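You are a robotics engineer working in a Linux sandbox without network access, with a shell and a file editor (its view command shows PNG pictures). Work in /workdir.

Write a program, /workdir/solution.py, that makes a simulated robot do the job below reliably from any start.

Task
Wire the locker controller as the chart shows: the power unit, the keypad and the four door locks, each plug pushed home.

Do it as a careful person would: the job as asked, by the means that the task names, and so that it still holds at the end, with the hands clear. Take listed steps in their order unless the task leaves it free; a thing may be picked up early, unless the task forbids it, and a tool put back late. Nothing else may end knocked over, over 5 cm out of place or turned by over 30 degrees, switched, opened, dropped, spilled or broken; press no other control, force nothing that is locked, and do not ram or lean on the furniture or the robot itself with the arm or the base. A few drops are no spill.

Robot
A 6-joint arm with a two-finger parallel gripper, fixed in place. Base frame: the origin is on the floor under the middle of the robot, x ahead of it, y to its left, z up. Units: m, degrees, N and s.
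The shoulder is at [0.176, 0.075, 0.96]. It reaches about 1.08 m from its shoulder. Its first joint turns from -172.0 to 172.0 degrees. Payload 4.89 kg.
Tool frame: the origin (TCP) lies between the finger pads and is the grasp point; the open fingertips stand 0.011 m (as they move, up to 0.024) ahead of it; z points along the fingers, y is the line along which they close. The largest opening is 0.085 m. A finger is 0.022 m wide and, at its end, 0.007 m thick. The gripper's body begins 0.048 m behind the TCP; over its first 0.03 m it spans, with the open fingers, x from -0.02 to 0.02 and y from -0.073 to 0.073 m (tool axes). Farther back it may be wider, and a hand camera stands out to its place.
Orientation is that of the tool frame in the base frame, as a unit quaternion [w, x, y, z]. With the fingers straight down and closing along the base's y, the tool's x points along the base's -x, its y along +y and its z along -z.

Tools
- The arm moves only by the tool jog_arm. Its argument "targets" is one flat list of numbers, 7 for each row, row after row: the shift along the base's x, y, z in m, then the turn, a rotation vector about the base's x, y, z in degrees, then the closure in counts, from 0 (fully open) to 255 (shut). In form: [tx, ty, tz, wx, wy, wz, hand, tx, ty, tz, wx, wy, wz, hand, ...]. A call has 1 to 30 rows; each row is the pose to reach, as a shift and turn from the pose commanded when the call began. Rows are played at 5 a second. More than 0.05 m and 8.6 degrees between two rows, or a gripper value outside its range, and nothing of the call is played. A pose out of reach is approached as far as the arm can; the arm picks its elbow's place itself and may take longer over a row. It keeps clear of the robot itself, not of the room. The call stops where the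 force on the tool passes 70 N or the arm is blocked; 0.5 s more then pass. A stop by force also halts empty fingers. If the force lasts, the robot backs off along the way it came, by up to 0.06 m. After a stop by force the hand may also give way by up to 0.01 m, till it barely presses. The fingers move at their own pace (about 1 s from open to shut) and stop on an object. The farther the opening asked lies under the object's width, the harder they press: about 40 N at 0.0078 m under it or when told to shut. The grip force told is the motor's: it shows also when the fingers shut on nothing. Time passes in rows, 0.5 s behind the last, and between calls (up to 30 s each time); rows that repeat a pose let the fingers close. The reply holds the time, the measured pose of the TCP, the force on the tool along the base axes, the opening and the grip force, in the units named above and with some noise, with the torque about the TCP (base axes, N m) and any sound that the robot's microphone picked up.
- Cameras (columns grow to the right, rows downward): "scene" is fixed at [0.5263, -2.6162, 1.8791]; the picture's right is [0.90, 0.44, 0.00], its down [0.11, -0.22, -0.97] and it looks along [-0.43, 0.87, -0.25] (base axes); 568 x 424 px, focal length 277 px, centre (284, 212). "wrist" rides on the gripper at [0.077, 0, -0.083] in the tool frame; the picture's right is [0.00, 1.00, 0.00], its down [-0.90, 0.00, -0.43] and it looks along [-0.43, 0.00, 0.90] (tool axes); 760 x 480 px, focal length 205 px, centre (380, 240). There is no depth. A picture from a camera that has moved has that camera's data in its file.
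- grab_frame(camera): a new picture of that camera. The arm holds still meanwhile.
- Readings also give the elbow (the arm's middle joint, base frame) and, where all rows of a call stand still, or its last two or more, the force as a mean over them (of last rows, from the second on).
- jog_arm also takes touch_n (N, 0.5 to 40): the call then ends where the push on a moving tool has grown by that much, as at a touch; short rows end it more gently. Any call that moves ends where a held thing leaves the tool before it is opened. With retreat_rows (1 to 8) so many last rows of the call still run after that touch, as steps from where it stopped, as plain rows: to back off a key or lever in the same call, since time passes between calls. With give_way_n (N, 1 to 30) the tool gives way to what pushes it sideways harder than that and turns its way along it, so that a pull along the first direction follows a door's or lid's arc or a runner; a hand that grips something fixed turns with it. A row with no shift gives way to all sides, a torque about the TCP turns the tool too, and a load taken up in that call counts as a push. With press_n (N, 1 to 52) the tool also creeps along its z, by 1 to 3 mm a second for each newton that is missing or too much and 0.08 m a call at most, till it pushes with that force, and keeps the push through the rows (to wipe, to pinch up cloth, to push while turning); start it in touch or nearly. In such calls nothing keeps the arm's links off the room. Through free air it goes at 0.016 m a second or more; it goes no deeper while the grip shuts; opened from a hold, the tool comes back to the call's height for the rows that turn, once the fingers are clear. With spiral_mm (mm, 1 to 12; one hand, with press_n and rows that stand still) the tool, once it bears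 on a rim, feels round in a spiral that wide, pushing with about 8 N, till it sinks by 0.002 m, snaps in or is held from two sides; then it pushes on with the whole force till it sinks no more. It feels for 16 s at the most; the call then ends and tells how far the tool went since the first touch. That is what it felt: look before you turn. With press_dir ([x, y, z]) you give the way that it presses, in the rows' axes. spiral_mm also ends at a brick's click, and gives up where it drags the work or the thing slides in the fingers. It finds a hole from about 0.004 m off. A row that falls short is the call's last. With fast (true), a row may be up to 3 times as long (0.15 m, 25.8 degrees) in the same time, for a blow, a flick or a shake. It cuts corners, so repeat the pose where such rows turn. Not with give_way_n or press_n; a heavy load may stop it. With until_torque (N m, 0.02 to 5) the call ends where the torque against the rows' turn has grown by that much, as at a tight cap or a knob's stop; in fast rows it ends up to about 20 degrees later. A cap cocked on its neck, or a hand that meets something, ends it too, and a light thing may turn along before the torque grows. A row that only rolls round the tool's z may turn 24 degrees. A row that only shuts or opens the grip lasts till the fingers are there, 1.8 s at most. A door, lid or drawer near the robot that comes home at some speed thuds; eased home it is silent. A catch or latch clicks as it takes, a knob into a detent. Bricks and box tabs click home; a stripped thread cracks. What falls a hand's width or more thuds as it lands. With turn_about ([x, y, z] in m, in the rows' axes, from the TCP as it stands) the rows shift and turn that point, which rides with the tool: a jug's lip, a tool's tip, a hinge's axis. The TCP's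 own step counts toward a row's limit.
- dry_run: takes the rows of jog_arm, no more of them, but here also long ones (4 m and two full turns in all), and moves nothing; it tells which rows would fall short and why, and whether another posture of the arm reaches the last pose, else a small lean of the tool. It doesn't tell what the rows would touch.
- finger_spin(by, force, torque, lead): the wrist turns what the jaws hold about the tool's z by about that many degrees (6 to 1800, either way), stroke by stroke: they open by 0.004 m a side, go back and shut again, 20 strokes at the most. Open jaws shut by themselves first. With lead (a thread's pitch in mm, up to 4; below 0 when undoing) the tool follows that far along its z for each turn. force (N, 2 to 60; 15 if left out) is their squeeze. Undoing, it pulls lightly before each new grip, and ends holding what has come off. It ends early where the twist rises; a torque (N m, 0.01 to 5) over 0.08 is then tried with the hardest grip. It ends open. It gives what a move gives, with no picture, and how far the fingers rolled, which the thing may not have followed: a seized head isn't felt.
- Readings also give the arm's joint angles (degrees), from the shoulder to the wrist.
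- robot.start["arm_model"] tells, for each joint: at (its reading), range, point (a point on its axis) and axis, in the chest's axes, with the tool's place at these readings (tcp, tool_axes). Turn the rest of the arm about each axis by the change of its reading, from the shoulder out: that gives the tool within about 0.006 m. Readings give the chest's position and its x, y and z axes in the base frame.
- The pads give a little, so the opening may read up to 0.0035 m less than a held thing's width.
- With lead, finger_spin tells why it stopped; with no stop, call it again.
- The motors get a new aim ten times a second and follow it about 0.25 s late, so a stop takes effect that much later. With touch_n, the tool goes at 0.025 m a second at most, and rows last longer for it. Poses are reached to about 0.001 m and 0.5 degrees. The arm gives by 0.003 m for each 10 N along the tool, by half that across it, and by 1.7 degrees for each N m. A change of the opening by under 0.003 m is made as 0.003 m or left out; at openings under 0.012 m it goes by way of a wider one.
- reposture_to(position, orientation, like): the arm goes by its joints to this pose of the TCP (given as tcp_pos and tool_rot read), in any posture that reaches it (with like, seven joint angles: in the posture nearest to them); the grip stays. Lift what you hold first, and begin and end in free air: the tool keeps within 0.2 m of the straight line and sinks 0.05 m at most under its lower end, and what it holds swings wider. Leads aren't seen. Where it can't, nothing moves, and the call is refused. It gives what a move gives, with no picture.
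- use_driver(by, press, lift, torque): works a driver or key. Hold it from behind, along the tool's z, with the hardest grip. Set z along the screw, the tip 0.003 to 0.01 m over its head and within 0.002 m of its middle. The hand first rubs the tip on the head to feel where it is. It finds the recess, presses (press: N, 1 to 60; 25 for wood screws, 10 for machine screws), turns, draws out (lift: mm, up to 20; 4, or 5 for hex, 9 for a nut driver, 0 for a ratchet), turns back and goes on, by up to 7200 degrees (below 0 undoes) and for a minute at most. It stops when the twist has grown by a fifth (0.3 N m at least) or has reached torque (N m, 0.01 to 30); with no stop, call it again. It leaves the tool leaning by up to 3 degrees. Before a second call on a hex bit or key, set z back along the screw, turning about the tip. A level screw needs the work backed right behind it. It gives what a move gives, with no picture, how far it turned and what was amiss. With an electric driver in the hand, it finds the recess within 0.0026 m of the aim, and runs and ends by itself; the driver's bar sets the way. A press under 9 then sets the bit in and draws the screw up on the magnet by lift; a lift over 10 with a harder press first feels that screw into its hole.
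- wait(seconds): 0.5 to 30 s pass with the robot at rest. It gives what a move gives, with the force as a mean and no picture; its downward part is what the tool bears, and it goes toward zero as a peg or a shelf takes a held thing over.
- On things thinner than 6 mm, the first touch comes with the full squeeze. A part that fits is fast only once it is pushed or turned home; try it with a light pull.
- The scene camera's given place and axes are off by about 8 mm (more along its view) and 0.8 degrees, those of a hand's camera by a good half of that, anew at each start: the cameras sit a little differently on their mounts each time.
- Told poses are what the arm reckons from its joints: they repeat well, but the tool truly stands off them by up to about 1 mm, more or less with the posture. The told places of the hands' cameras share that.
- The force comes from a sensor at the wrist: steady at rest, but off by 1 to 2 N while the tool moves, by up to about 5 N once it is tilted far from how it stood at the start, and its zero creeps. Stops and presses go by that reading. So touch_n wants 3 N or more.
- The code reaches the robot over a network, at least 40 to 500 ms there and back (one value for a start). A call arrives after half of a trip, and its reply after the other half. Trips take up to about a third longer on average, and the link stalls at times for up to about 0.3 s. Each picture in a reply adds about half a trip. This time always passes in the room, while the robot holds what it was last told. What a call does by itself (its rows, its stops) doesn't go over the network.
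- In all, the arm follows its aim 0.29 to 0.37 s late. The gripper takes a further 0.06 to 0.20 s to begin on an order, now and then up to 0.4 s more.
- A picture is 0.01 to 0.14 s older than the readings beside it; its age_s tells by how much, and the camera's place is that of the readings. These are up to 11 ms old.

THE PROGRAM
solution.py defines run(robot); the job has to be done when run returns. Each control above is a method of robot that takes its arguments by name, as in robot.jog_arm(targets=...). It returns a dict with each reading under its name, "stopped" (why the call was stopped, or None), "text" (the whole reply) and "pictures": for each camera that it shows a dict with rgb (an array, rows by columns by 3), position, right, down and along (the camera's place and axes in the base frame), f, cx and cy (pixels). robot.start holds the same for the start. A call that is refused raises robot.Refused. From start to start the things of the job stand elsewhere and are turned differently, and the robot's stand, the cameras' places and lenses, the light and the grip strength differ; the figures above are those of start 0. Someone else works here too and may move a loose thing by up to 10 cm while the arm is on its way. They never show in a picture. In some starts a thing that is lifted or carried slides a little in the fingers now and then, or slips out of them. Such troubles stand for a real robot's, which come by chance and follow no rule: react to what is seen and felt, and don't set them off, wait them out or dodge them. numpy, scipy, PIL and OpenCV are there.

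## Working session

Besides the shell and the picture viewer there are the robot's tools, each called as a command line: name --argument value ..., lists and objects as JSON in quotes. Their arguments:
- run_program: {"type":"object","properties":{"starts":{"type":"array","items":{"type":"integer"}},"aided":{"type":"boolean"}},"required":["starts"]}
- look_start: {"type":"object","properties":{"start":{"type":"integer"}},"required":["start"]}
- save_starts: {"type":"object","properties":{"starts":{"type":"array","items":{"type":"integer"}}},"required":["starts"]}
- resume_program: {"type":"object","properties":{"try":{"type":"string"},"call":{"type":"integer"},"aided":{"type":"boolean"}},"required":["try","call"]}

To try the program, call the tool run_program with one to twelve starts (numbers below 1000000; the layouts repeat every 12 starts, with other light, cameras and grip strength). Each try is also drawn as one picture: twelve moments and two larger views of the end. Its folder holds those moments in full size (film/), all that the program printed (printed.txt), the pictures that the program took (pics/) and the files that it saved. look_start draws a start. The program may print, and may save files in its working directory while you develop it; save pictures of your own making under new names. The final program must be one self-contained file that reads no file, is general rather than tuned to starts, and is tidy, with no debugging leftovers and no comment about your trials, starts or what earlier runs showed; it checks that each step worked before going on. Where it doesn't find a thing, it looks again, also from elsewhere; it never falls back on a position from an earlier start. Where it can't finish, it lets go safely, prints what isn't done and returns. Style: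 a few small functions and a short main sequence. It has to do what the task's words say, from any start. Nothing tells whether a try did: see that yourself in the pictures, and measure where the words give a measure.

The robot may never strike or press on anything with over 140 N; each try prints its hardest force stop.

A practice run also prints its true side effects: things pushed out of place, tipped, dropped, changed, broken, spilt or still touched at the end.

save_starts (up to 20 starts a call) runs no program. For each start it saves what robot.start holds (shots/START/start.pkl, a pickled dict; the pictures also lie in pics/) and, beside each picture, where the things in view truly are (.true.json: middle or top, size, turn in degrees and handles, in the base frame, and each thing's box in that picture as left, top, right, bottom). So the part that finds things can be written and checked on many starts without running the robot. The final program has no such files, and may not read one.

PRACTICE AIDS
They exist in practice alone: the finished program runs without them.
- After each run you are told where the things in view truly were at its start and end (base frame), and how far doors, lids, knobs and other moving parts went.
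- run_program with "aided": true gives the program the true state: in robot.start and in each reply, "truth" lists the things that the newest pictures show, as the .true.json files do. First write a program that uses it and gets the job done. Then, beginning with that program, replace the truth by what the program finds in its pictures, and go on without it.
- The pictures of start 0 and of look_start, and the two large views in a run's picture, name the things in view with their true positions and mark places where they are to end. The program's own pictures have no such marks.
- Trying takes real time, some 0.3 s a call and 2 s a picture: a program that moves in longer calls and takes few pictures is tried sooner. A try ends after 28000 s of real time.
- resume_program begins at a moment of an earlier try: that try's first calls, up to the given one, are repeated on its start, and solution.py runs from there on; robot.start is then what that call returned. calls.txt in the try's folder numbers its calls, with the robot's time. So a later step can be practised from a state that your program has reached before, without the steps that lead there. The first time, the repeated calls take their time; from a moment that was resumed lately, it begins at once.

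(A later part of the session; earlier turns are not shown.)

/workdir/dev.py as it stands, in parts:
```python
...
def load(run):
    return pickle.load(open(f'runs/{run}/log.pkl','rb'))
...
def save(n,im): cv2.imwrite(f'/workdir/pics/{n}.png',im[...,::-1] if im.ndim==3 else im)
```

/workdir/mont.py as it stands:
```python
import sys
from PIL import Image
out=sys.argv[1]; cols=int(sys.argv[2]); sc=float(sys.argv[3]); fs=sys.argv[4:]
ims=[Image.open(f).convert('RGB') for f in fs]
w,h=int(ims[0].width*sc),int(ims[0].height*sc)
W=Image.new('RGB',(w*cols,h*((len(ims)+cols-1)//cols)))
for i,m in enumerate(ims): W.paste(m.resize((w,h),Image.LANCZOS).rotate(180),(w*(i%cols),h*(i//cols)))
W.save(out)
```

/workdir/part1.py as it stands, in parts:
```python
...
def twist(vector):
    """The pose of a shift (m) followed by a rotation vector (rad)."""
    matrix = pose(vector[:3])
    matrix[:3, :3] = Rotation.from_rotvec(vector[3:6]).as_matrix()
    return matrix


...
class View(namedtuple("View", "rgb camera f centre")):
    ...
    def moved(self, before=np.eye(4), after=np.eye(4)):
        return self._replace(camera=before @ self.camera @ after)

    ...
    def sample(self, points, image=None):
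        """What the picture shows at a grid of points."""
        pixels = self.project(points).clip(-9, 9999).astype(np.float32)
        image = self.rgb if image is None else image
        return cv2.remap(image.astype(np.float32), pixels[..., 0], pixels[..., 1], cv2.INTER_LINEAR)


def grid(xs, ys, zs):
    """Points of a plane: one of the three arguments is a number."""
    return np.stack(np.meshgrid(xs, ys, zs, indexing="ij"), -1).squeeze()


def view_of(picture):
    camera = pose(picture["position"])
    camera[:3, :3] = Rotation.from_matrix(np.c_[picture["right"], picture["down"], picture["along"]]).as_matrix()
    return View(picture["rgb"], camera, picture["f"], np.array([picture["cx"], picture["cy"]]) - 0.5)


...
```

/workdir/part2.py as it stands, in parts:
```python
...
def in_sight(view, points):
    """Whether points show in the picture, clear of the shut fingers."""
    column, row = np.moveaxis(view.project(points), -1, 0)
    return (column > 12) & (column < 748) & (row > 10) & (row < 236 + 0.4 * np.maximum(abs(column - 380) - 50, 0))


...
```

```bash
cd /workdir && cat part2.py && cat t3.py && cat dev.py && cat base0.py && cat kin.py
```

```text
# ---------------------------------------------------------------- plugs

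# Each lead's look against the bench top: log red/green, log blue/green, half the log brightness.
TINTS = {"black": (0.15, -0.08, -0.44), "white": (0.16, -0.16, 0.22), "red": (1.08, -0.21, -0.16),
         "yellow": (0.36, -1.27, -0.02), "green": (-0.51, -0.54, -0.18), "blue": (-0.21, 0.40, -0.09)}
PINS = {"round": (0.009, 0.0045, 0.0045), "square": (0.012, 0.012, 0.0085), "flat": (0.008, 0.012, 0.005)}
BODY = np.array([0.028, 0.016, 0.015])
TAIL = -0.025

Plug = namedtuple("Plug", "colour pose score")


def kind_of(colour):
    return {"black": "round", "white": "flat"}.get(colour, "square")


def box(size, middle=(0, 0, 0)):
    return np.array(list(itertools.product((-0.5, 0.5), repeat=3))) * size + middle


def ring(x, radius):
    return [(x, radius * np.cos(angle), radius * np.sin(angle)) for angle in np.arange(8) * np.pi / 4]


def tinted(view):
    """The view with each pixel's tint against the bench top around it."""
    logs = np.log(cv2.GaussianBlur(view.rgb.astype(np.float32), (0, 0), 0.6) + 8)
    tints = logs @ np.float32([[1, 0, 1 / 6], [-1, -1, 1 / 6], [0, 1, 1 / 6]])
    coarse = cv2.resize(tints, None, fx=0.125, fy=0.125, interpolation=cv2.INTER_AREA)
    rays = view.rays(grid(np.arange(4, tints.shape[0], 8), np.arange(4, tints.shape[1], 8), 0)[..., 1::-1])
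    hits = view.camera[:3, 3] + rays * view.camera[2, 3] / np.maximum(-rays[..., 2:], 1e-6)
    bench = (hits[..., 0] > -0.29) & (hits[..., 0] < -0.01) & (abs(hits[..., 1]) < 0.6)
    bench[30:] = False
    usual = np.median(coarse[bench] if bench.any() else coarse.reshape(-1, 3), axis=0)
    bare = (bench & (np.linalg.norm(coarse - usual, axis=-1) < 0.12)).astype(np.float32)[..., None]
    local = (ndimage.gaussian_filter(coarse * bare, (5, 5, 0)) + 0.02 * usual) / (
        ndimage.gaussian_filter(bare, (5, 5, 0)) + 0.02)
    return view._replace(rgb=tints - cv2.resize(local, tints.shape[1::-1]))


def share(tints, colour):
    """How much of a pixel has this colour, from 0 to 1."""
    axis = np.float32(TINTS[colour])
    along = tints @ axis / (axis @ axis)
    across = np.linalg.norm(tints - along[..., None] * axis, axis=-1) / np.linalg.norm(axis)
    return np.clip((along - 0.3) / 0.4, 0, 1) * np.clip(3.5 - 5 * across / np.maximum(along, 0.8), 0, 1)


def outside(view, points, pixels):
    """How far pixels lie outside the outline of a convex body, in pixels."""
    corners = view.project(points)
    corners = corners[cv2.convexHull(corners.astype(np.float32), returnPoints=False).ravel()]
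    edges = np.roll(corners, -1, axis=0) - corners
    normals = edges[:, ::-1] * (1, -1) / (np.linalg.norm(edges, axis=1, keepdims=True) + 1e-9)
    return (pixels @ normals.T - (corners * normals).sum(1)).max(1)


def outline(view, plug_pose, pixels):
    """Distances of pixels from a plug's body and from its strain relief."""
    scale = view.f / ((plug_pose[:3, 3] - view.camera[:3, 3]) @ view.camera[:3, 2])
    body = outside(view, apply(plug_pose, box(BODY - 0.002)), pixels) - 0.0008 * scale
    relief = outside(view, apply(plug_pose, ring(-BODY[0] / 2, 0.0045) + ring(TAIL, 0.0027)), pixels)
    return body, relief


def patch(view, colour, plug_pose, half_width):
    """The pixels that tell where a plug lies, and their share of its colour."""
    region = apply(plug_pose, box((0.048, 2 * half_width, BODY[2] + 0.004), (-0.002, 0, 0)))
    corners = view.project(region)
    low = np.clip(corners.min(0), 0, view.rgb.shape[1::-1]).astype(int)
    high = np.clip(corners.max(0), 0, view.rgb.shape[1::-1]).astype(int)
    pixels = np.mgrid[low[0]:high[0], low[1]:high[1]].reshape(2, -1).T
    pin = PINS[kind_of(colour)]
    on_pin = outside(view, apply(plug_pose, box(pin, ((BODY[0] + pin[0]) / 2, 0, 0))), pixels) < 0.5
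    on_cord = outside(view, apply(plug_pose, ring(TAIL, 0.003) + ring(TAIL - 0.02, 0.009)), pixels) < 0
    keep = (outside(view, region, pixels) < 0) & ~on_cord
    if colour in ("white", "black"):
        keep &= ~(on_pin & (outline(view, plug_pose, pixels)[0] > -0.5)) | (colour == "black")
    pixels = pixels[keep]
    return pixels, share(view.rgb[pixels[:, 1], pixels[:, 0]], colour)


def fit_plug(views, colour, guess, spread, half_width=0.015, rounds=2):
    """Fits a plug's outline to tinted views. spread: how far off the guess may be (x, y, z, roll, pitch, yaw)."""
    spread = np.array(spread)
    free, change = np.flatnonzero(spread), np.zeros(6)

    def misfits(values):
        change[free] = values
        drawn = [np.minimum(*outline(view, guess @ twist(change), pixels)) for view, (pixels, _) in zip(views, patches)]
        return np.concatenate([0.5 - 0.5 * np.tanh(distance / 0.9) - seen for distance, (_, seen) in zip(drawn, patches)]
                              + [0.7 * values / spread[free]])

    for _ in range(rounds):
        patches = [patch(view, colour, guess @ twist(change), half_width) for view in views]
        if min(len(seen) for _, seen in patches) < 40:
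            return Plug(colour, guess, 0.0)
        fit = least_squares(misfits, change[free], x_scale=spread[free], loss="soft_l1", f_scale=0.4, max_nfev=12)
        errors = misfits(fit.x)[:-len(free)]
    seen = np.concatenate([seen for _, seen in patches])
    drawn = errors + seen
    return Plug(colour, guess @ twist(change), np.minimum(drawn, seen).sum() / np.maximum(drawn, seen).sum())


def cord_behind(view, colour, plug_pose):
    """How well a cord of the plug's colour leaves from its tail, from 0 to 1."""
    points = apply(plug_pose, grid(np.arange(TAIL - 0.012, TAIL, 0.001), np.arange(-0.005, 0.0051, 0.001), -0.001))
    return share(view.sample(points), colour).max(1).mean()


def lying_plug(view, colour, spot):
    """The plug of this colour that lies flat on the bench at about this spot."""
    along, across = np.arange(-0.013, 0.0131, 0.002), np.arange(-0.007, 0.0071, 0.002)

    def filled(yaw):
        guess = pose([*spot, BODY[2] / 2], yaw)
        return share(view.sample(apply(guess, grid(along, across, 0.003))), colour).mean()

    yaw = max(range(0, 180, 10), key=filled)
    fits = [fit_plug([view], colour, pose([*spot, BODY[2] / 2], yaw + turn), (0.01, 0.01, 0, 0, 0, 0.5))
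            for turn in (0, 180)]
    return max(fits, key=lambda plug: plug.score + 0.25 * cord_behind(view, colour, plug.pose))


def in_sight(view, points):
    """Whether points show in the picture, clear of the shut fingers."""
    column, row = np.moveaxis(view.project(points), -1, 0)
    return (column > 12) & (column < 748) & (row > 10) & (row < 236 + 0.4 * np.maximum(abs(column - 380) - 50, 0))


def find_plugs(view, colour, middle, radius):
    """The loose plugs of one colour within radius of middle, in a tinted view."""
    step = 0.002
    span = np.arange(-radius, radius, step)
    points = grid(middle[0] + span, middle[1] + span, 0.010)
    seen = share(view.sample(points), colour) * (in_sight(view, points) & (points[..., 0] < -0.012))
    blobs = ndimage.gaussian_filter(seen, 0.005 / step) - ndimage.gaussian_filter(seen, 0.018 / step)
    peaks = np.argwhere((blobs == ndimage.maximum_filter(blobs, 11)) & (blobs > 0.36))
    peaks = sorted(peaks, key=lambda peak: -blobs[tuple(peak)])[:4]
    plugs = [lying_plug(view, colour, points[tuple(peak)][:2]) for peak in peaks]
    return [plug for plug in plugs if plug.score > 0.5]
exec(open('part1.py').read()+open('part2.py').read())
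from dev import load,save
import pickle,time
CAL=pickle.load(open('cal.pkl','rb')); err={}; t0=time.time()
for i,(x,B) in CAL.items():
    L=load(f'009_start{i}'); Bi=np.linalg.inv(B)
    for k in (10,11,12):
        v=tinted(view_of(L[k][1]['pictures']['wrist']).moved(Bi,twist(x)))
        truth=[(t['name'].split()[0],apply(Bi,t['centre']),t['yaw']+90-np.degrees(np.arctan2(B[1,0],B[0,0]))) for t in L[k][1]['truth'] if t['name'].endswith('plug')]
        for c in TINTS:
            P=find_plugs(v,c,v.camera[:2,3],0.26); used=set()
            for p in P:
                m=[(np.linalg.norm(t[1][:2]-p.pose[:2,3]),j) for j,t in enumerate(truth) if t[0]==c]
                if not m or min(m)[0]>0.01: print('false',i,k,c,np.round(p.pose[:2,3],3),round(p.score,2)); continue
                j=min(m)[1]; used.add(j); t=truth[j]; e=apply(np.linalg.inv(p.pose),t[1])*1000; dy=(np.degrees(np.arctan2(p.pose[1,0],p.pose[0,0]))-t[2]+180)%360-180
                err.setdefault(c,[]).append([e[0],e[1],dy,p.score])
                if abs(dy)>6: print('yaw',i,k,c,np.round(t[1],3),round(dy),round(p.score,2))
            for j,t in enumerate(truth):
                if t[0]==c and j not in used and abs(t[1][:2]-v.camera[:2,3]).max()<0.24 and in_sight(v,t[1]): print('miss',i,k,c,np.round(t[1],3),v.project(t[1]).round())
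for c,e in err.items(): print(c,len(e),np.round(np.median(e,0),2),np.round(np.percentile(e,3,axis=0),2),np.round(np.percentile(e,97,axis=0),2))
print(time.time()-t0)
import numpy as np, cv2, pickle, json, glob
from scipy.spatial.transform import Rotation as Rot
def load(run):
    return pickle.load(open(f'runs/{run}/log.pkl','rb'))
def cam(pic):
    return np.array(pic['position']), np.array([pic['right'],pic['down'],pic['along']]).T
def project(pic,P):
    c,R=cam(pic); q=(P-c)@R
    z=np.maximum(q[...,2],1e-6)
    return np.stack([pic['cx']+pic['f']*q[...,0]/z,pic['cy']+pic['f']*q[...,1]/z],-1)
def ortho(pic,o,eu,ev,w,h,s):
    U,V=np.meshgrid(np.arange(w)*s,np.arange(h)*s)
    P=np.array(o)+U[...,None]*np.array(eu)+V[...,None]*np.array(ev)
    px=project(pic,P).astype(np.float32)-0.5
    return cv2.remap(pic['rgb'],px[...,0],px[...,1],cv2.INTER_CUBIC)
def save(n,im): cv2.imwrite(f'/workdir/pics/{n}.png',im[...,::-1] if im.ndim==3 else im)
import numpy as np, os, cv2, pickle
from scipy.spatial.transform import Rotation as Rot

def rot_of(r):
    w,x,y,z=r['tool_rot']; return Rot.from_quat([x,y,z,w])
def down(yaw,pitch=0,roll=0):
    return Rot.from_euler('z',yaw,degrees=True)*Rot.from_euler('x',roll,degrees=True)*Rot.from_euler('y',180-pitch,degrees=True)
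def cam(pic):
    return np.array(pic['position']), np.array([pic['right'],pic['down'],pic['along']]).T
def project(pic,P):
    c,R=cam(pic); q=(P-c)@R
    z=np.maximum(q[...,2],1e-6)
    return np.stack([pic['cx']+pic['f']*q[...,0]/z,pic['cy']+pic['f']*q[...,1]/z],-1)
def ortho(pic,o,eu,ev,w,h,s):
    U,V=np.meshgrid(np.arange(w)*s,np.arange(h)*s)
    P=np.array(o)+U[...,None]*np.array(eu)+V[...,None]*np.array(ev)
    px=project(pic,P).astype(np.float32)-0.5
    return cv2.remap(pic['rgb'],px[...,0],px[...,1],cv2.INTER_LINEAR)
def find_lid(pic):
    s=0.002
    im=ortho(pic,[0,-1.1,0.80],[1,0,0],[0,1,0],650,1100,s).astype(float)
    m=((im[...,1]>1.35*im[...,0]+3)&(im[...,1]>1.08*im[...,2])).astype(np.uint8)
    m=cv2.morphologyEx(m,cv2.MORPH_OPEN,np.ones((3,3),np.uint8))
    m=cv2.morphologyEx(m,cv2.MORPH_CLOSE,np.ones((5,5),np.uint8))
    best=None
    for c in cv2.findContours(m,cv2.RETR_EXTERNAL,cv2.CHAIN_APPROX_NONE)[0]:
        (x,y),(w,h),a=cv2.minAreaRect(c)
        if w>h: w,h,a=h,w,a+90
        err=abs(h*s-0.24)+2*abs(w*s-0.08)
        if err<0.06 and (best is None or err<best[0]):
            p=np.array([x*s,y*s-1.1]); n=np.array([np.cos(np.radians(a)),np.sin(np.radians(a))])
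            n*=np.sign(n@p); best=(err,p-0.04*n,np.degrees(np.arctan2(n[1],n[0])),w*s,h*s)
    print(best)
    return best
class Arm:
    def __init__(s,robot):
        s.robot=robot; s.r=robot.start; s.p=np.array(s.r['tcp_pos']); s.R=rot_of(s.r); s.g=0; s.log=[]
    def go(s,p,R,g=None,**kw):
        if g is not None: s.g=g
        d=np.array(p)-s.p; w=(R*s.R.inv()).as_rotvec(degrees=True)
        n=int(max(1,np.ceil(np.linalg.norm(d)/0.04),np.ceil(np.linalg.norm(w)/8)))
        rows=[list(d*k/n)+list(w*k/n)+[s.g] for k in list(range(1,n+1))+[n,n]]
        s.r=s.robot.jog_arm(targets=[float(v) for r in rows for v in r],**kw)
        s.p=np.array(p,float); s.R=R
        if s.r['stopped']: print(s.r['text'])
        return s.r
    def look(s):
        r=s.robot.grab_frame(camera='wrist')
        s.log.append((s.r,r))
        return r['pictures']['wrist']
import numpy as np,pickle
from scipy.spatial.transform import Rotation as Rot
from scipy.optimize import least_squares
S=pickle.load(open('/workdir/shots/0/start.pkl','rb')); M=S['arm_model']
IDX=[0,1,3,4,5,6]
def fk(q,all=False):
    R=np.eye(3); p=np.zeros(3); pts=[]
    for k,i in enumerate(IDX):
        a=np.array(M['axis'][i]); c=np.array(M['point'][i]); r=Rot.from_rotvec(a/np.linalg.norm(a)*np.radians(q[k]-M['at'][i])).as_matrix()
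        pts.append(p+R@c+[0,0,0.96])
        p=p+R@(c-r@c); R=R@r
    out=p+R@np.array(M['tcp'])+[0,0,0.96], R@np.array(M['tool_axes']).T
    return (*out,pts) if all else out
def down(yaw,pitch=0,flip=False):
    return (Rot.from_euler('z',yaw,degrees=True)*Rot.from_euler('y',180-pitch,degrees=True)*Rot.from_euler('z',180*flip,degrees=True)).as_matrix()
def ik(p,R):
    """closed form; returns stretch (distance shoulder->wrist1), joints"""
    z=R[:,2]; W=np.array(p)-0.2421*z-[0.06,0,0.96]
    r=np.hypot(W[0],W[1]); q1=np.arctan2(W[1],W[0])-np.arcsin(0.127/r)
    e=np.array([np.cos(q1),np.sin(q1),0]); l=np.array([-e[1],e[0],0])
    a=np.cross(z,l); a/=np.linalg.norm(a)
    X=W-0.127*l-0.1*a*np.sign(1)*(-1)*(-1)
    return q1,e,l,a,W
if __name__=='__main__':
    P=np.array(M['point']); print(P); e=np.array([0.5413,-0.8409,0]); l=np.array([0.8409,0.5413,0])
    print(np.round(np.c_[(P-[0.06,0,0])@e,(P-[0.06,0,0])@l,P[:,2]],4), (np.array(M['tcp'])-[0.06,0,0])@np.c_[e,l])
    lo=np.array([M['range'][i][0] for i in IDX]);hi=np.array([M['range'][i][1] for i in IDX])
    def solve(p,R,q0):
        f=lambda q:np.r_[(fk(q)[0]-p)*10,Rot.from_matrix(fk(q)[1]@R.T).as_rotvec()]
        r=least_squares(f,q0,bounds=(lo,hi)); return r.x,np.linalg.norm(fk(r.x)[0]-p)
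    o=np.array([0.808,0.172,0.77]); n=np.array([1,1,0])/2**.5; t=np.array([1,-1,0])/2**.5
    for u in (0.392,0.275,0.185,0.1,-0.1,-0.392):
        for th in (0,10,20,30,40,50,60):
            p=o+u*t-0.025*n; R=down(45,th)
            q,e=solve(p,R,np.array([0,50,60,120,80,-40.]))
            print(u,th,np.round(q),round(e,4))
```

```bash
cd /workdir && cat solution.py && ls runs && ls runs/008_start0 runs/008_start0/pics && cat runs/008_start0/printed.txt | head -80 && cat runs/008_start0/calls.txt | head -60
```

```text
import numpy as np, os, cv2, pickle
from scipy.spatial.transform import Rotation as Rot

def rot_of(r):
    w,x,y,z=r['tool_rot']; return Rot.from_quat([x,y,z,w])
def down(yaw,pitch=0,roll=0):
    return Rot.from_euler('z',yaw,degrees=True)*Rot.from_euler('x',roll,degrees=True)*Rot.from_euler('y',180-pitch,degrees=True)
def cam(pic):
    return np.array(pic['position']), np.array([pic['right'],pic['down'],pic['along']]).T
def project(pic,P):
    c,R=cam(pic); q=(P-c)@R
    z=np.maximum(q[...,2],1e-6)
    return np.stack([pic['cx']+pic['f']*q[...,0]/z,pic['cy']+pic['f']*q[...,1]/z],-1)
def ortho(pic,o,eu,ev,w,h,s):
    U,V=np.meshgrid(np.arange(w)*s,np.arange(h)*s)
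    P=np.array(o)+U[...,None]*np.array(eu)+V[...,None]*np.array(ev)
    px=project(pic,P).astype(np.float32)-0.5
    return cv2.remap(pic['rgb'],px[...,0],px[...,1],cv2.INTER_LINEAR)
def find_lid(pic):
    s=0.002
    im=ortho(pic,[0,-1.1,0.79],[1,0,0],[0,1,0],650,1100,s).astype(float)
    m=((im[...,1]>1.35*im[...,0]+3)&(im[...,1]>1.08*im[...,2])).astype(np.uint8)
    m=cv2.morphologyEx(m,cv2.MORPH_OPEN,np.ones((3,3),np.uint8))
    m=cv2.morphologyEx(m,cv2.MORPH_CLOSE,np.ones((5,5),np.uint8))
    best=None
    for c in cv2.findContours(m,cv2.RETR_EXTERNAL,cv2.CHAIN_APPROX_NONE)[0]:
        (x,y),(w,h),a=cv2.minAreaRect(c)
        if w>h: w,h,a=h,w,a+90
        err=abs(h*s-0.24)+2*abs(w*s-0.08)
        if err<0.06 and (best is None or err<best[0]):
            p=np.array([x*s,y*s-1.1]); n=np.array([np.cos(np.radians(a)),np.sin(np.radians(a))])
            n*=np.sign(n@p); best=(err,p-0.04*n,np.degrees(np.arctan2(n[1],n[0])),w*s,h*s)

    return best
class Arm:
    def __init__(s,robot):
        s.robot=robot; s.r=robot.start; s.p=np.array(s.r['tcp_pos']); s.R=rot_of(s.r); s.g=0; s.log=[]
    def go(s,p,R,g=None,**kw):
        if g is not None: s.g=g
        d=np.array(p)-s.p; w=(R*s.R.inv()).as_rotvec(degrees=True)
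        n=int(max(1,np.ceil(np.linalg.norm(d)/0.04),np.ceil(np.linalg.norm(w)/8)))
        rows=[list(d*k/n)+list(w*k/n)+[s.g] for k in list(range(1,n+1))+[n,n]]
        s.r=s.robot.jog_arm(targets=[float(v) for r in rows for v in r],**kw)
        s.p=np.array(p,float); s.R=R
        if s.r['stopped']: print(s.r['text'])
        return s.r
    def look(s):
        r=s.robot.grab_frame(camera='wrist')
        s.log.append((s.r,r))
        return r['pictures']['wrist']

def run(robot):
    a=Arm(robot)
    a.go([0.55,0,1.15],down(0,20),255)
    _,o,yaw,_,_=find_lid(a.look())
    def B(u,v,z):
        return np.r_[o,0]+Rot.from_euler('z',yaw,degrees=True).apply([v,-u,z])
    a.go(B(0,-0.05,1.0),down(yaw,20))
    _,o,yaw,_,_=find_lid(a.look())
    for u,v,z,dy,pitch in [(0,0.03,0.90,0,0),(0.02,0.03,0.90,50,0),(-0.02,0.03,0.90,-50,0),(-0.1,-0.0,0.90,0,30),(0.10,-0.0,0.90,0,30),(0.0,-0.0,0.88,0,50),
         (0.10,0.10,1.02,0,55),(0.26,-0.03,0.86,0,45),(0.24,-0.08,0.93,0,10),(0,-0.08,0.93,0,10),(-0.24,-0.08,0.93,0,10),(-0.26,-0.03,0.86,0,45)]:
        a.go(B(u,v,z),down(yaw+dy,pitch))
        a.look()
    if robot.start['pictures']['scene']['position'][2]<1.4:
        a.go([0.5,0,1.1],down(45,0)); a.go([0.40,-0.2,1.15],down(-30,0)); a.log.append((a.r,robot.grab_frame(camera='scene')))
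        a.go([0.40,-0.2,1.15],down(60,0)); a.log.append((a.r,robot.grab_frame(camera='scene')))
    pickle.dump(a.log,open('log.pkl','wb'))
002_start1
003_start0
004_start0
004_start6
004_start8
005_start0
005_start8
006_start0
006_start8
007_start0
008_start0
009_start0
009_start1
009_start10
009_start11
009_start2
009_start3
009_start4
009_start5
009_start6
009_start7
009_start8
009_start9
runs/008_start0:
calls.txt
film
film.png
log.pkl
pics
printed.txt
solution.py

runs/008_start0/pics:
000_scene.json
000_scene.png
000_wrist.json
000_wrist.png
005_wrist.json
005_wrist.png
009_wrist.json
009_wrist.png
011_wrist.json
011_wrist.png
015_wrist.json
015_wrist.png
026_wrist.json
026_wrist.png
036_wrist.json
036_wrist.png
047_wrist.json
047_wrist.png
058_wrist.json
058_wrist.png
069_wrist.json
069_wrist.png
090_wrist.json
090_wrist.png
094_wrist.json
094_wrist.png
097_wrist.json
097_wrist.png
0.0325
0.016 39.9 [0.4, 0.8, 1.1]
offset 3 0
   -13.0 [  3.1 -13.    0.1] [ 0.5  0.2 -0.1] 0.016 []
   -11.5 [  2.7 -11.7   0.2] [-0.1 -0.4 -0.1] 0.016 []
   -10.0 [  3.2 -10.8   0.3] [-1.4 -3.   0.2] 0.016 []
   -8.5 [  3.1 -10.7   0.3] [-0.7 -6.5  0.6] 0.016 []
   -7.0 [  3.1 -10.7   0.4] [-1.8 -9.8  1.1] 0.016 []
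   -5.5 [  3.1 -10.6   0.5] [ -2.1 -16.    1.9] 0.016 []
offset 2 0
   -13.0 [  2.  -13.    0.4] [0.2 0.5 0.6] 0.016 []
   -11.5 [  2.6 -11.1   0.1] [-0.5  0.2 -0.1] 0.016 []
   -10.0 [  2.5 -10.7   0.2] [ 0.6 -2.8  0. ] 0.016 []
   -8.5 [  2.4 -10.6   0.3] [-0.4 -6.7  0.1] 0.016 []
   -7.0 [  2.5 -10.5   0.5] [ -2.7 -12.9   1.4] 0.016 []
offset 0 3
   -13.0 [  0.4 -12.9   2.9] [-0.1 -0.3 -0.3] 0.016 []
   -11.5 [  0.1 -10.8   3. ] [ 0.1 -1.   0.1] 0.016 []
   -10.0 [ 0.2 -9.8  2.9] [ 0.3 -0.7  0.3] 0.016 []
   -8.5 [ 0.3 -8.2  1.3] [-0.2 -2.6 -4. ] 0.016 []
   -7.0 [ 0.1 -7.5  1.5] [-0.2 -4.  -4.8] 0.016 []
   -5.5 [ 0.1 -7.1  1.5] [ 0.5 -6.  -4.5] 0.016 []
offset 0 -2
   -13.0 [  0.1 -12.3  -2.4] [-0.4  0.1  0.1] 0.016 []
   -11.5 [ -0.1 -10.9  -2.3] [-0.1  0.5  0.2] 0.016 []
   -10.0 [  0.2 -10.1  -1.6] [-0.7 -2.4  0.6] 0.016 []
   -8.5 [ 0.1 -9.2 -0.9] [-0.1 -5.   2.1] 0.016 []
   -7.0 [ 0.5 -7.1  0.2] [-1.1 -5.2  3.8] 0.016 []
   -5.5 [ 0.5 -6.6  0.3] [-1.1 -7.   4.1] 0.016 []
offset 1 1
   -13.0 [  1.6 -12.2   1.1] [-0.1 -0.4 -0.1] 0.016 []
   -11.5 [  0.9 -11.1   0.9] [ 0.1 -0.1 -0.3] 0.016 []
   -10.0 [ 0.8 -8.6  0.4] [-0.6 -1.7 -1.9] 0.016 []
   -8.5 [ 0.8 -8.3  0.5] [-1.5 -2.9 -2.6] 0.016 []
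   -7.0 [ 0.4 -7.6  0.7] [-3.3 -6.2 -1.8] 0.016 []
   -5.5 [ 0.5 -6.4  0.7] [-3.8 -8.5 -1.3] 0.016 []
offset 0 0
   -13.0 [  0.1 -12.    0.4] [-0.8  0.1  0.5] 0.016 []
   -11.5 [-0.1 -9.9  0.2] [ 0.4 -0.1  0.5] 0.016 []
   -10.0 [ 0.1 -9.3  0.3] [ 0.2 -0.5  0.5] 0.016 []
   -8.5 [ 0.1 -7.9  0.3] [ 0.2 -3.7  0.5] 0.016 []
   -7.0 [ 0.2 -7.3  0.3] [-0.1 -4.9  0.5] 0.016 []
   -5.5 [ 0.2 -6.4  0.3] [-0.8 -7.1  1.6] 0.016 []
   -4.0 [ 0.4 -4.1  0.4] [-0.6 -5.5  0.7] 0.016 []
   -2.5 [ 0.5 -3.6  0.5] [-1.4 -8.5  1.3] 0.016 []
   -1.0 [ 0.4 -3.   0.6] [ -1.  -11.6   1.4] 0.016 []
   0.5 [ 0.5 -2.3  0.7] [ -1.8 -14.5   1.6] 0.016 []
   2.0 [ 0.4 -1.6  0.6] [ -3.5 -17.3   3.5] 0.016 []
   3.5 [ 0.4 -1.5  0.7] [ -3.7 -19.6   4.1] 0.016 []
   5.0 [0.4 2.7 0.4] [ -1.7 -13.3   2.8] 0.016 2, 0.9602]
chest axes: [[1.0, 0.0, 0.0003], [0.0, 1.0, 0.0002], [-0.0003, -0.0002, 1.0]]
heard: snap
   6.5 [0.5 2.8 0.5] [ -1.6 -15.9   1.3] 0.016 []
clock: 102.0
tcp_pos: [0.7789, 0.171, 0.793]
tool_rot: [0.116, -0.38, 0.917, 0.048]
contact_force: [-12.2, -10.0, 2.1]
mean force: [-12.18, -10.07, 2.17]
torque: [-0.11, 0.2, 0.1]
opening: 0.016
finger_force: 40.2
joint angles: [-0.5, 42.5, 0.0, 89.8, 142.5, 79.8, -44.5]
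elbow: [0.3469, 0.0049, 1.2733]
joints allow a turn about the tool's z of: [220.0, -130.0]
chest position: [-0.0001, -0.0002, 0.9602]
chest axes: [[1.0, 0.0, 0.0003], [0.0, 1.0, 0.0002], [-0.0003, -0.0002, 1.0]]
1 3.8 s jog_arm
2 5.9 s jog_arm
3 7.4 s jog_arm
4 7.6 s grab_frame
5 9.7 s jog_arm
6 10.9 s wait
7 11.2 s grab_frame
8 13.0 s jog_arm
9 13.2 s grab_frame
10 16.9 s jog_arm
11 18.6 s jog_arm
12 18.8 s grab_frame
13 20.1 s wait
14 21.6 s jog_arm
15 23.1 s jog_arm
16 24.5 s jog_arm
17 26.0 s jog_arm
18 27.5 s jog_arm
19 29.0 s jog_arm
20 30.5 s jog_arm
21 30.7 s grab_frame
22 32.3 s jog_arm
23 33.8 s jog_arm
24 35.2 s jog_arm
25 36.7 s jog_arm
26 38.2 s jog_arm
27 39.7 s jog_arm
28 41.2 s jog_arm
29 41.4 s grab_frame
30 43.0 s jog_arm
31 44.5 s jog_arm
32 46.0 s jog_arm
33 47.4 s jog_arm
34 48.9 s jog_arm
35 50.4 s jog_arm
36 51.9 s jog_arm
37 53.3 s jog_arm
38 53.7 s grab_frame
39 55.3 s jog_arm
40 56.7 s jog_arm
41 58.2 s jog_arm
42 59.7 s jog_arm
43 61.2 s jog_arm
44 62.8 s jog_arm
45 64.2 s jog_arm
46 65.7 s jog_arm
47 65.9 s grab_frame
48 67.5 s jog_arm
49 69.0 s jog_arm
50 70.5 s jog_arm
51 71.9 s jog_arm
52 73.4 s jog_arm
53 74.9 s jog_arm
54 76.4 s jog_arm
55 77.8 s jog_arm
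56 78.1 s grab_frame
57 79.7 s jog_arm
58 81.1 s jog_arm
59 82.6 s jog_arm
60 84.1 s jog_arm
```

View /workdir/runs/008_start0/film.png

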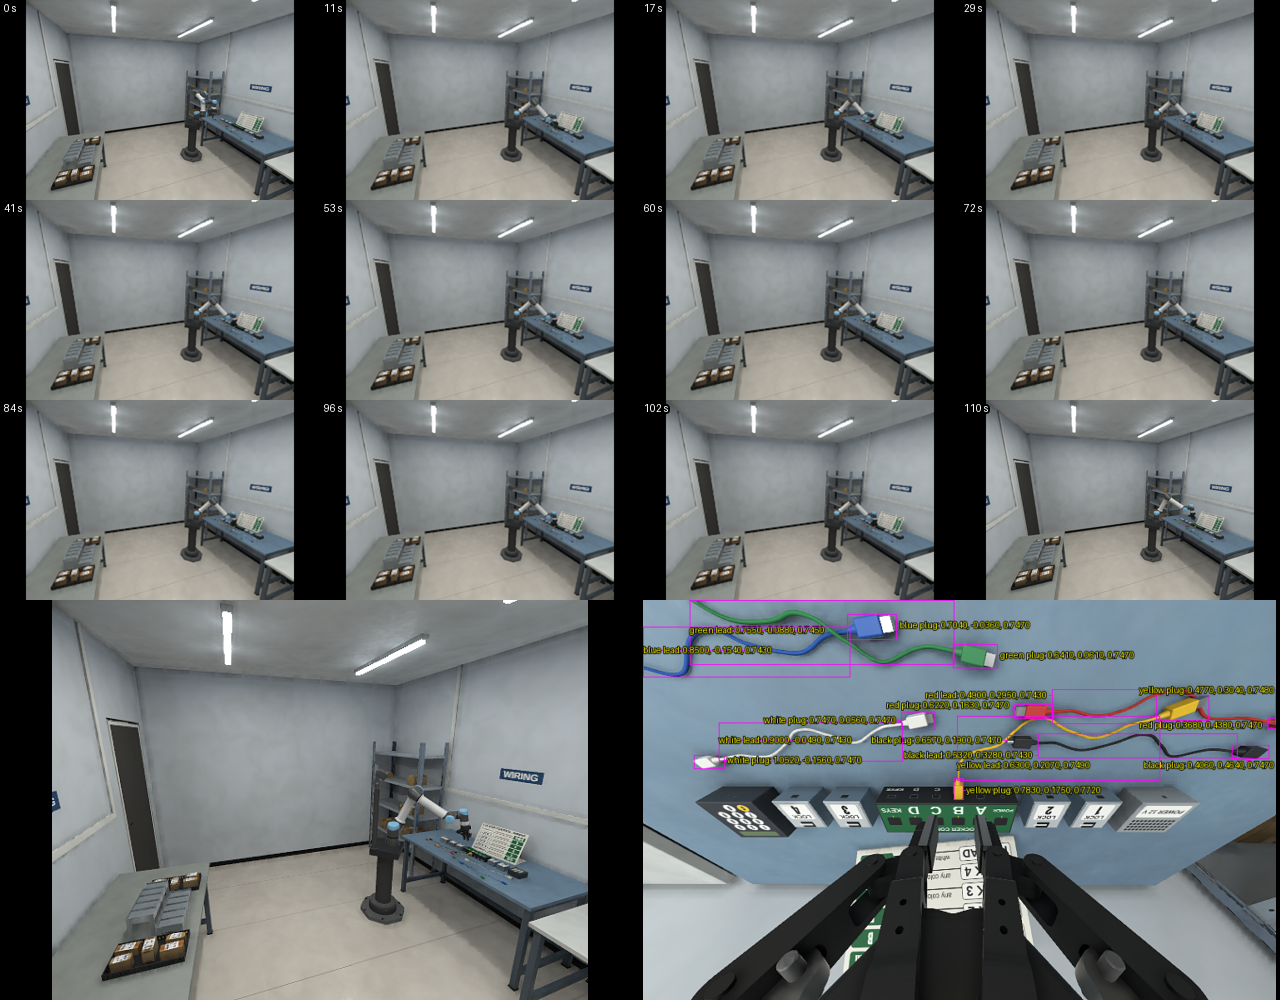

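```bash
cd /workdir && sed -n '/^def run/,$p' runs/008_start0/solution.py; python3 -c "
import pickle
S=pickle.load(open('shots/0/start.pkl','rb'))
print(S.keys()); print(S['arm_model']); print(S['text'])
"; python3 mont.py m008 3 0.7 runs/008_start0/pics/0{05,09,11,15,26,90,94,97}_wrist.png
```

```text
def run(robot):
    a=Arm(robot); th=15; T=np.radians(th)
    c=np.array([0.794,0.085,0.7475]); tip=-34
    h=0.74+0.0025+0.0235*np.cos(T)+0.011*np.sin(T)-0.7475
    back=0.002+0.0185*np.sin(T)
    a.go([0.7,0.1,0.9],down(tip,th),160); print(a.r['opening'])
    p=c-dirv(tip)*back+[0,0,h]
    a.go(p+[0,0,0.03],a.R); a.go(p,a.R); a.look()
    a.go(p,a.R,255); r=robot.wait(seconds=0.5); print(r['opening'],r['finger_force'],r['contact_force']); a.look()
    a.go(p+[0,0,0.05],a.R); a.look()
    S=np.array([0.7913,0.1841,0.772]); n=dirv(45); t=dirv(-45); Z=np.array([0,0,1.])
    home=S-n*(0.014+back)+[0,0,h]
    a.go(home-n*0.06+Z*0.02,down(45,th)); a.go(home-n*0.018,a.R); a.look()
    f0=np.array(robot.wait(seconds=0.5)['contact_force'])
    for du,dz in ((3,0),(2,0),(0,3),(0,-2),(1,1),(0,0)):
        print('offset',du,dz)
        off=(t*du+Z*dz)/1000
        a.go(home-n*0.016+off,a.R)
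        for d in np.arange(-13,8,1.5):
            r=a.go(home+n*d/1000+off,a.R); f=np.array(r['contact_force'])-f0; e=(np.array(r['tcp_pos'])-home)*1000
            print('  ',d,np.round([e@t,e@n,e[2]],1),np.round([f@t,f@n,f[2]],1),r['opening'],[k for k in r if 'sound' in k or 'heard' in k] and r['text'][-100:])
            if (-f@n>12 or d>-6) and (du or dz) or -f@n>45: break
        a.look()
        if du or dz: a.go(home-n*0.016+off,a.R)
    print(r['text'])
    a.go(home,a.R); a.go(home,a.R,170); a.go(home+Z*0.05,a.R); a.look()
    a.go(home+Z*0.15-n*0.08,a.R); a.look()
    pickle.dump(a.log,open('log.pkl','wb'))
dict_keys(['stopped', 'text', 'clock', 'tcp_pos', 'tool_rot', 'contact_force', 'torque', 'opening', 'finger_force', 'joint angles', 'elbow', 'chest position', 'chest axes', 'pictures', 'arm_model'])
{'at': [-57.23, -12.11, 0.0, 113.21, 101.09, 89.98, -57.24], 'range': [[-170.0, 170.0], [-95.0, 112.0], [0.0, 0.0], [2.0, 164.0], [-66.0, 273.0], [-170.0, 170.0], [-175.0, 175.0]], 'point': [[0.06, 0.0, 0.0], [0.176, 0.0747, 0.0], [0.176, 0.0747, 0.0], [0.0176, 0.0788, 0.4155], [0.2258, -0.2447, 0.3401], [0.3326, -0.176, 0.3401], [0.3868, -0.26, 0.2401]], 'axis': [[0.0, 0.0, 1.0], [0.8409, 0.5413, 0.0], [0.0, 0.0, 0.0], [0.8409, 0.5413, 0.0], [-0.8409, -0.5413, 0.0], [-0.5413, 0.8409, 0.0001], [0.0002, 0.0003, -1.0]], 'slides': [False, False, False, False, False, False, False], 'tcp': [0.3868, -0.26, 0.098], 'tool_axes': [[-1.0, -0.0001, -0.0002], [-0.0001, 1.0, 0.0003], [0.0002, 0.0003, -1.0]]}
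clock: 0.0
tcp_pos: [0.3867, -0.2598, 1.058]
tool_rot: [0.0, 0.0, 1.0, 0.0]
contact_force: [0.0, 0.0, 0.0]
torque: [0.0, 0.0, 0.0]
opening: 0.0851
finger_force: 0.0
joint angles: [-57.2, -12.1, 0.0, 113.2, 101.1, 90.0, -57.2]
elbow: [0.0181, 0.0789, 1.376]
chest position: [0.0002, -0.0, 0.9602]
chest axes: [[1.0, 0.0, 0.0], [0.0, 1.0, 0.0], [0.0, 0.0, 1.0]]Traceback (most recent call last):
    format = EXTENSION[ext]
             ~~~~~~~~~^^^^^
KeyError: ''

The above exception was the direct cause of the following exception:

Traceback (most recent call last):
  File "/workdir/mont.py", line 8, in <module>
    W.save(out)
    ~~~~~~^^^^^
ValueError: unknown file extension: 
```

```bash
cd /workdir && python3 mont.py pics/m008.png 2 1 runs/008_start0/pics/0{05,09,11,15,90,94}_wrist.png && echo ok
```

```text
ok
```

View /workdir/pics/m008.png

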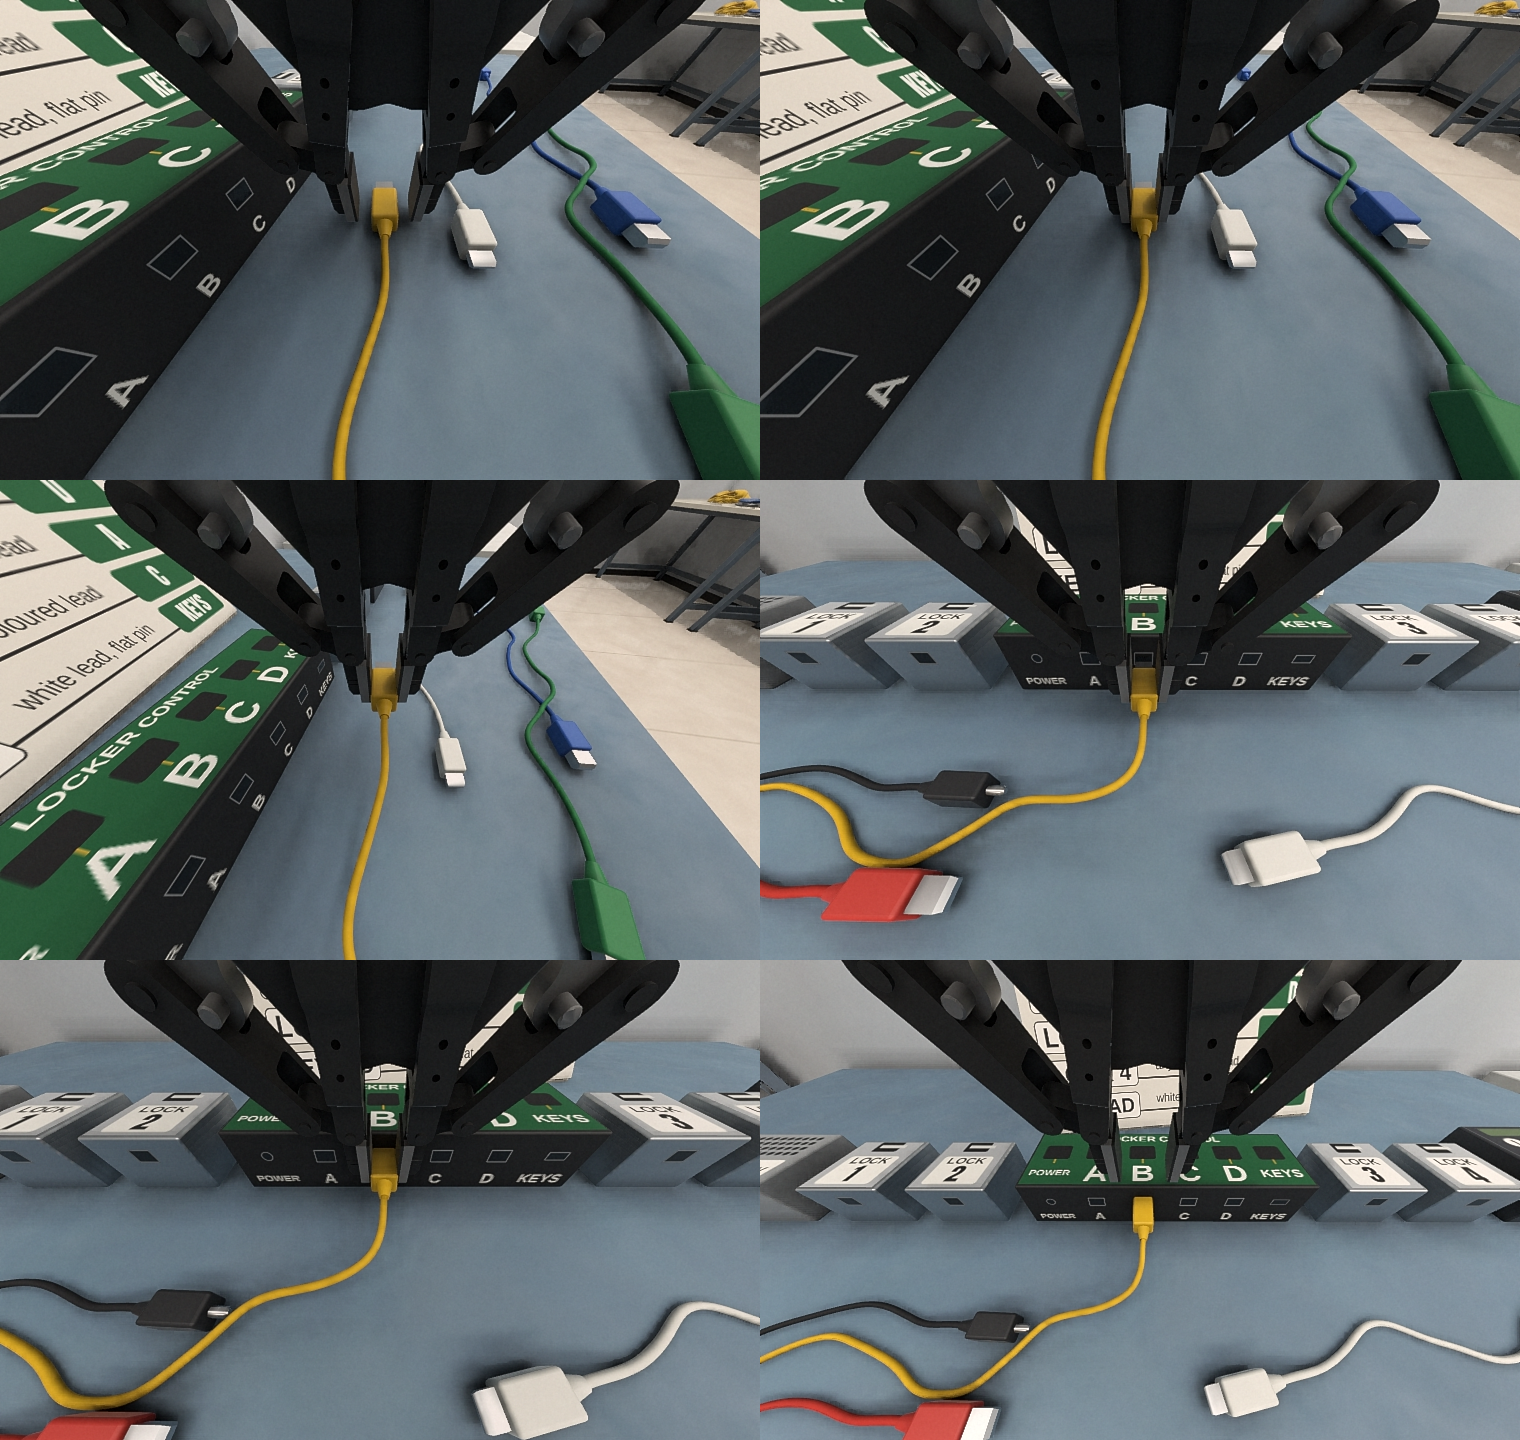

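```bash
cd /workdir && cat > t4.py <<'EOF'
exec(open('part1.py').read()+open('part2.py').read())
from dev import load,save
import pickle
CAL=pickle.load(open('cal.pkl','rb')); ims=[]
for i,(x,B) in CAL.items():
    L=load(f'009_start{i}'); Bi=np.linalg.inv(B)
    P=grid(np.arange(0.06,-0.36,-0.0016),np.arange(0.56,-0.56,-0.0016),0.005)
    im=np.zeros(P.shape); best=np.full(P.shape[:2],9.)
    for k in (10,11,12):
        v=view_of(L[k][1]['pictures']['wrist']).moved(Bi,twist(x))
        d=np.linalg.norm(P-v.camera[:3,3],axis=-1)+5*~in_sight(v,P)
        m=d<best; im[m]=v.sample(P)[m]; best=np.minimum(best,d)
    im=im.astype(np.uint8); cv2.putText(im,str(i),(5,25),0,0.8,(255,0,255),2); ims.append(im)
    print(i,L[0][0]['chest position'])
ims.append(ims[0]*0)
save('lay',np.vstack([np.hstack(ims[k:k+2]) for k in range(0,12,2)]))
EOF
python3 t4.py
```

```text
0 [0.0002, -0.0, 0.9602]
1 [0.0, -0.0, 0.96]
2 [0.0001, -0.0001, 0.9599]
3 [0.0001, 0.0, 0.96]
4 [0.0001, 0.0, 0.9599]
5 [-0.0, -0.0, 0.96]
7 [-0.0001, 0.0001, 0.96]
8 [0.0, 0.0001, 0.9601]
9 [0.0001, 0.0, 0.9599]
10 [-0.0001, -0.0, 0.96]
11 [0.0001, -0.0001, 0.9599]
```

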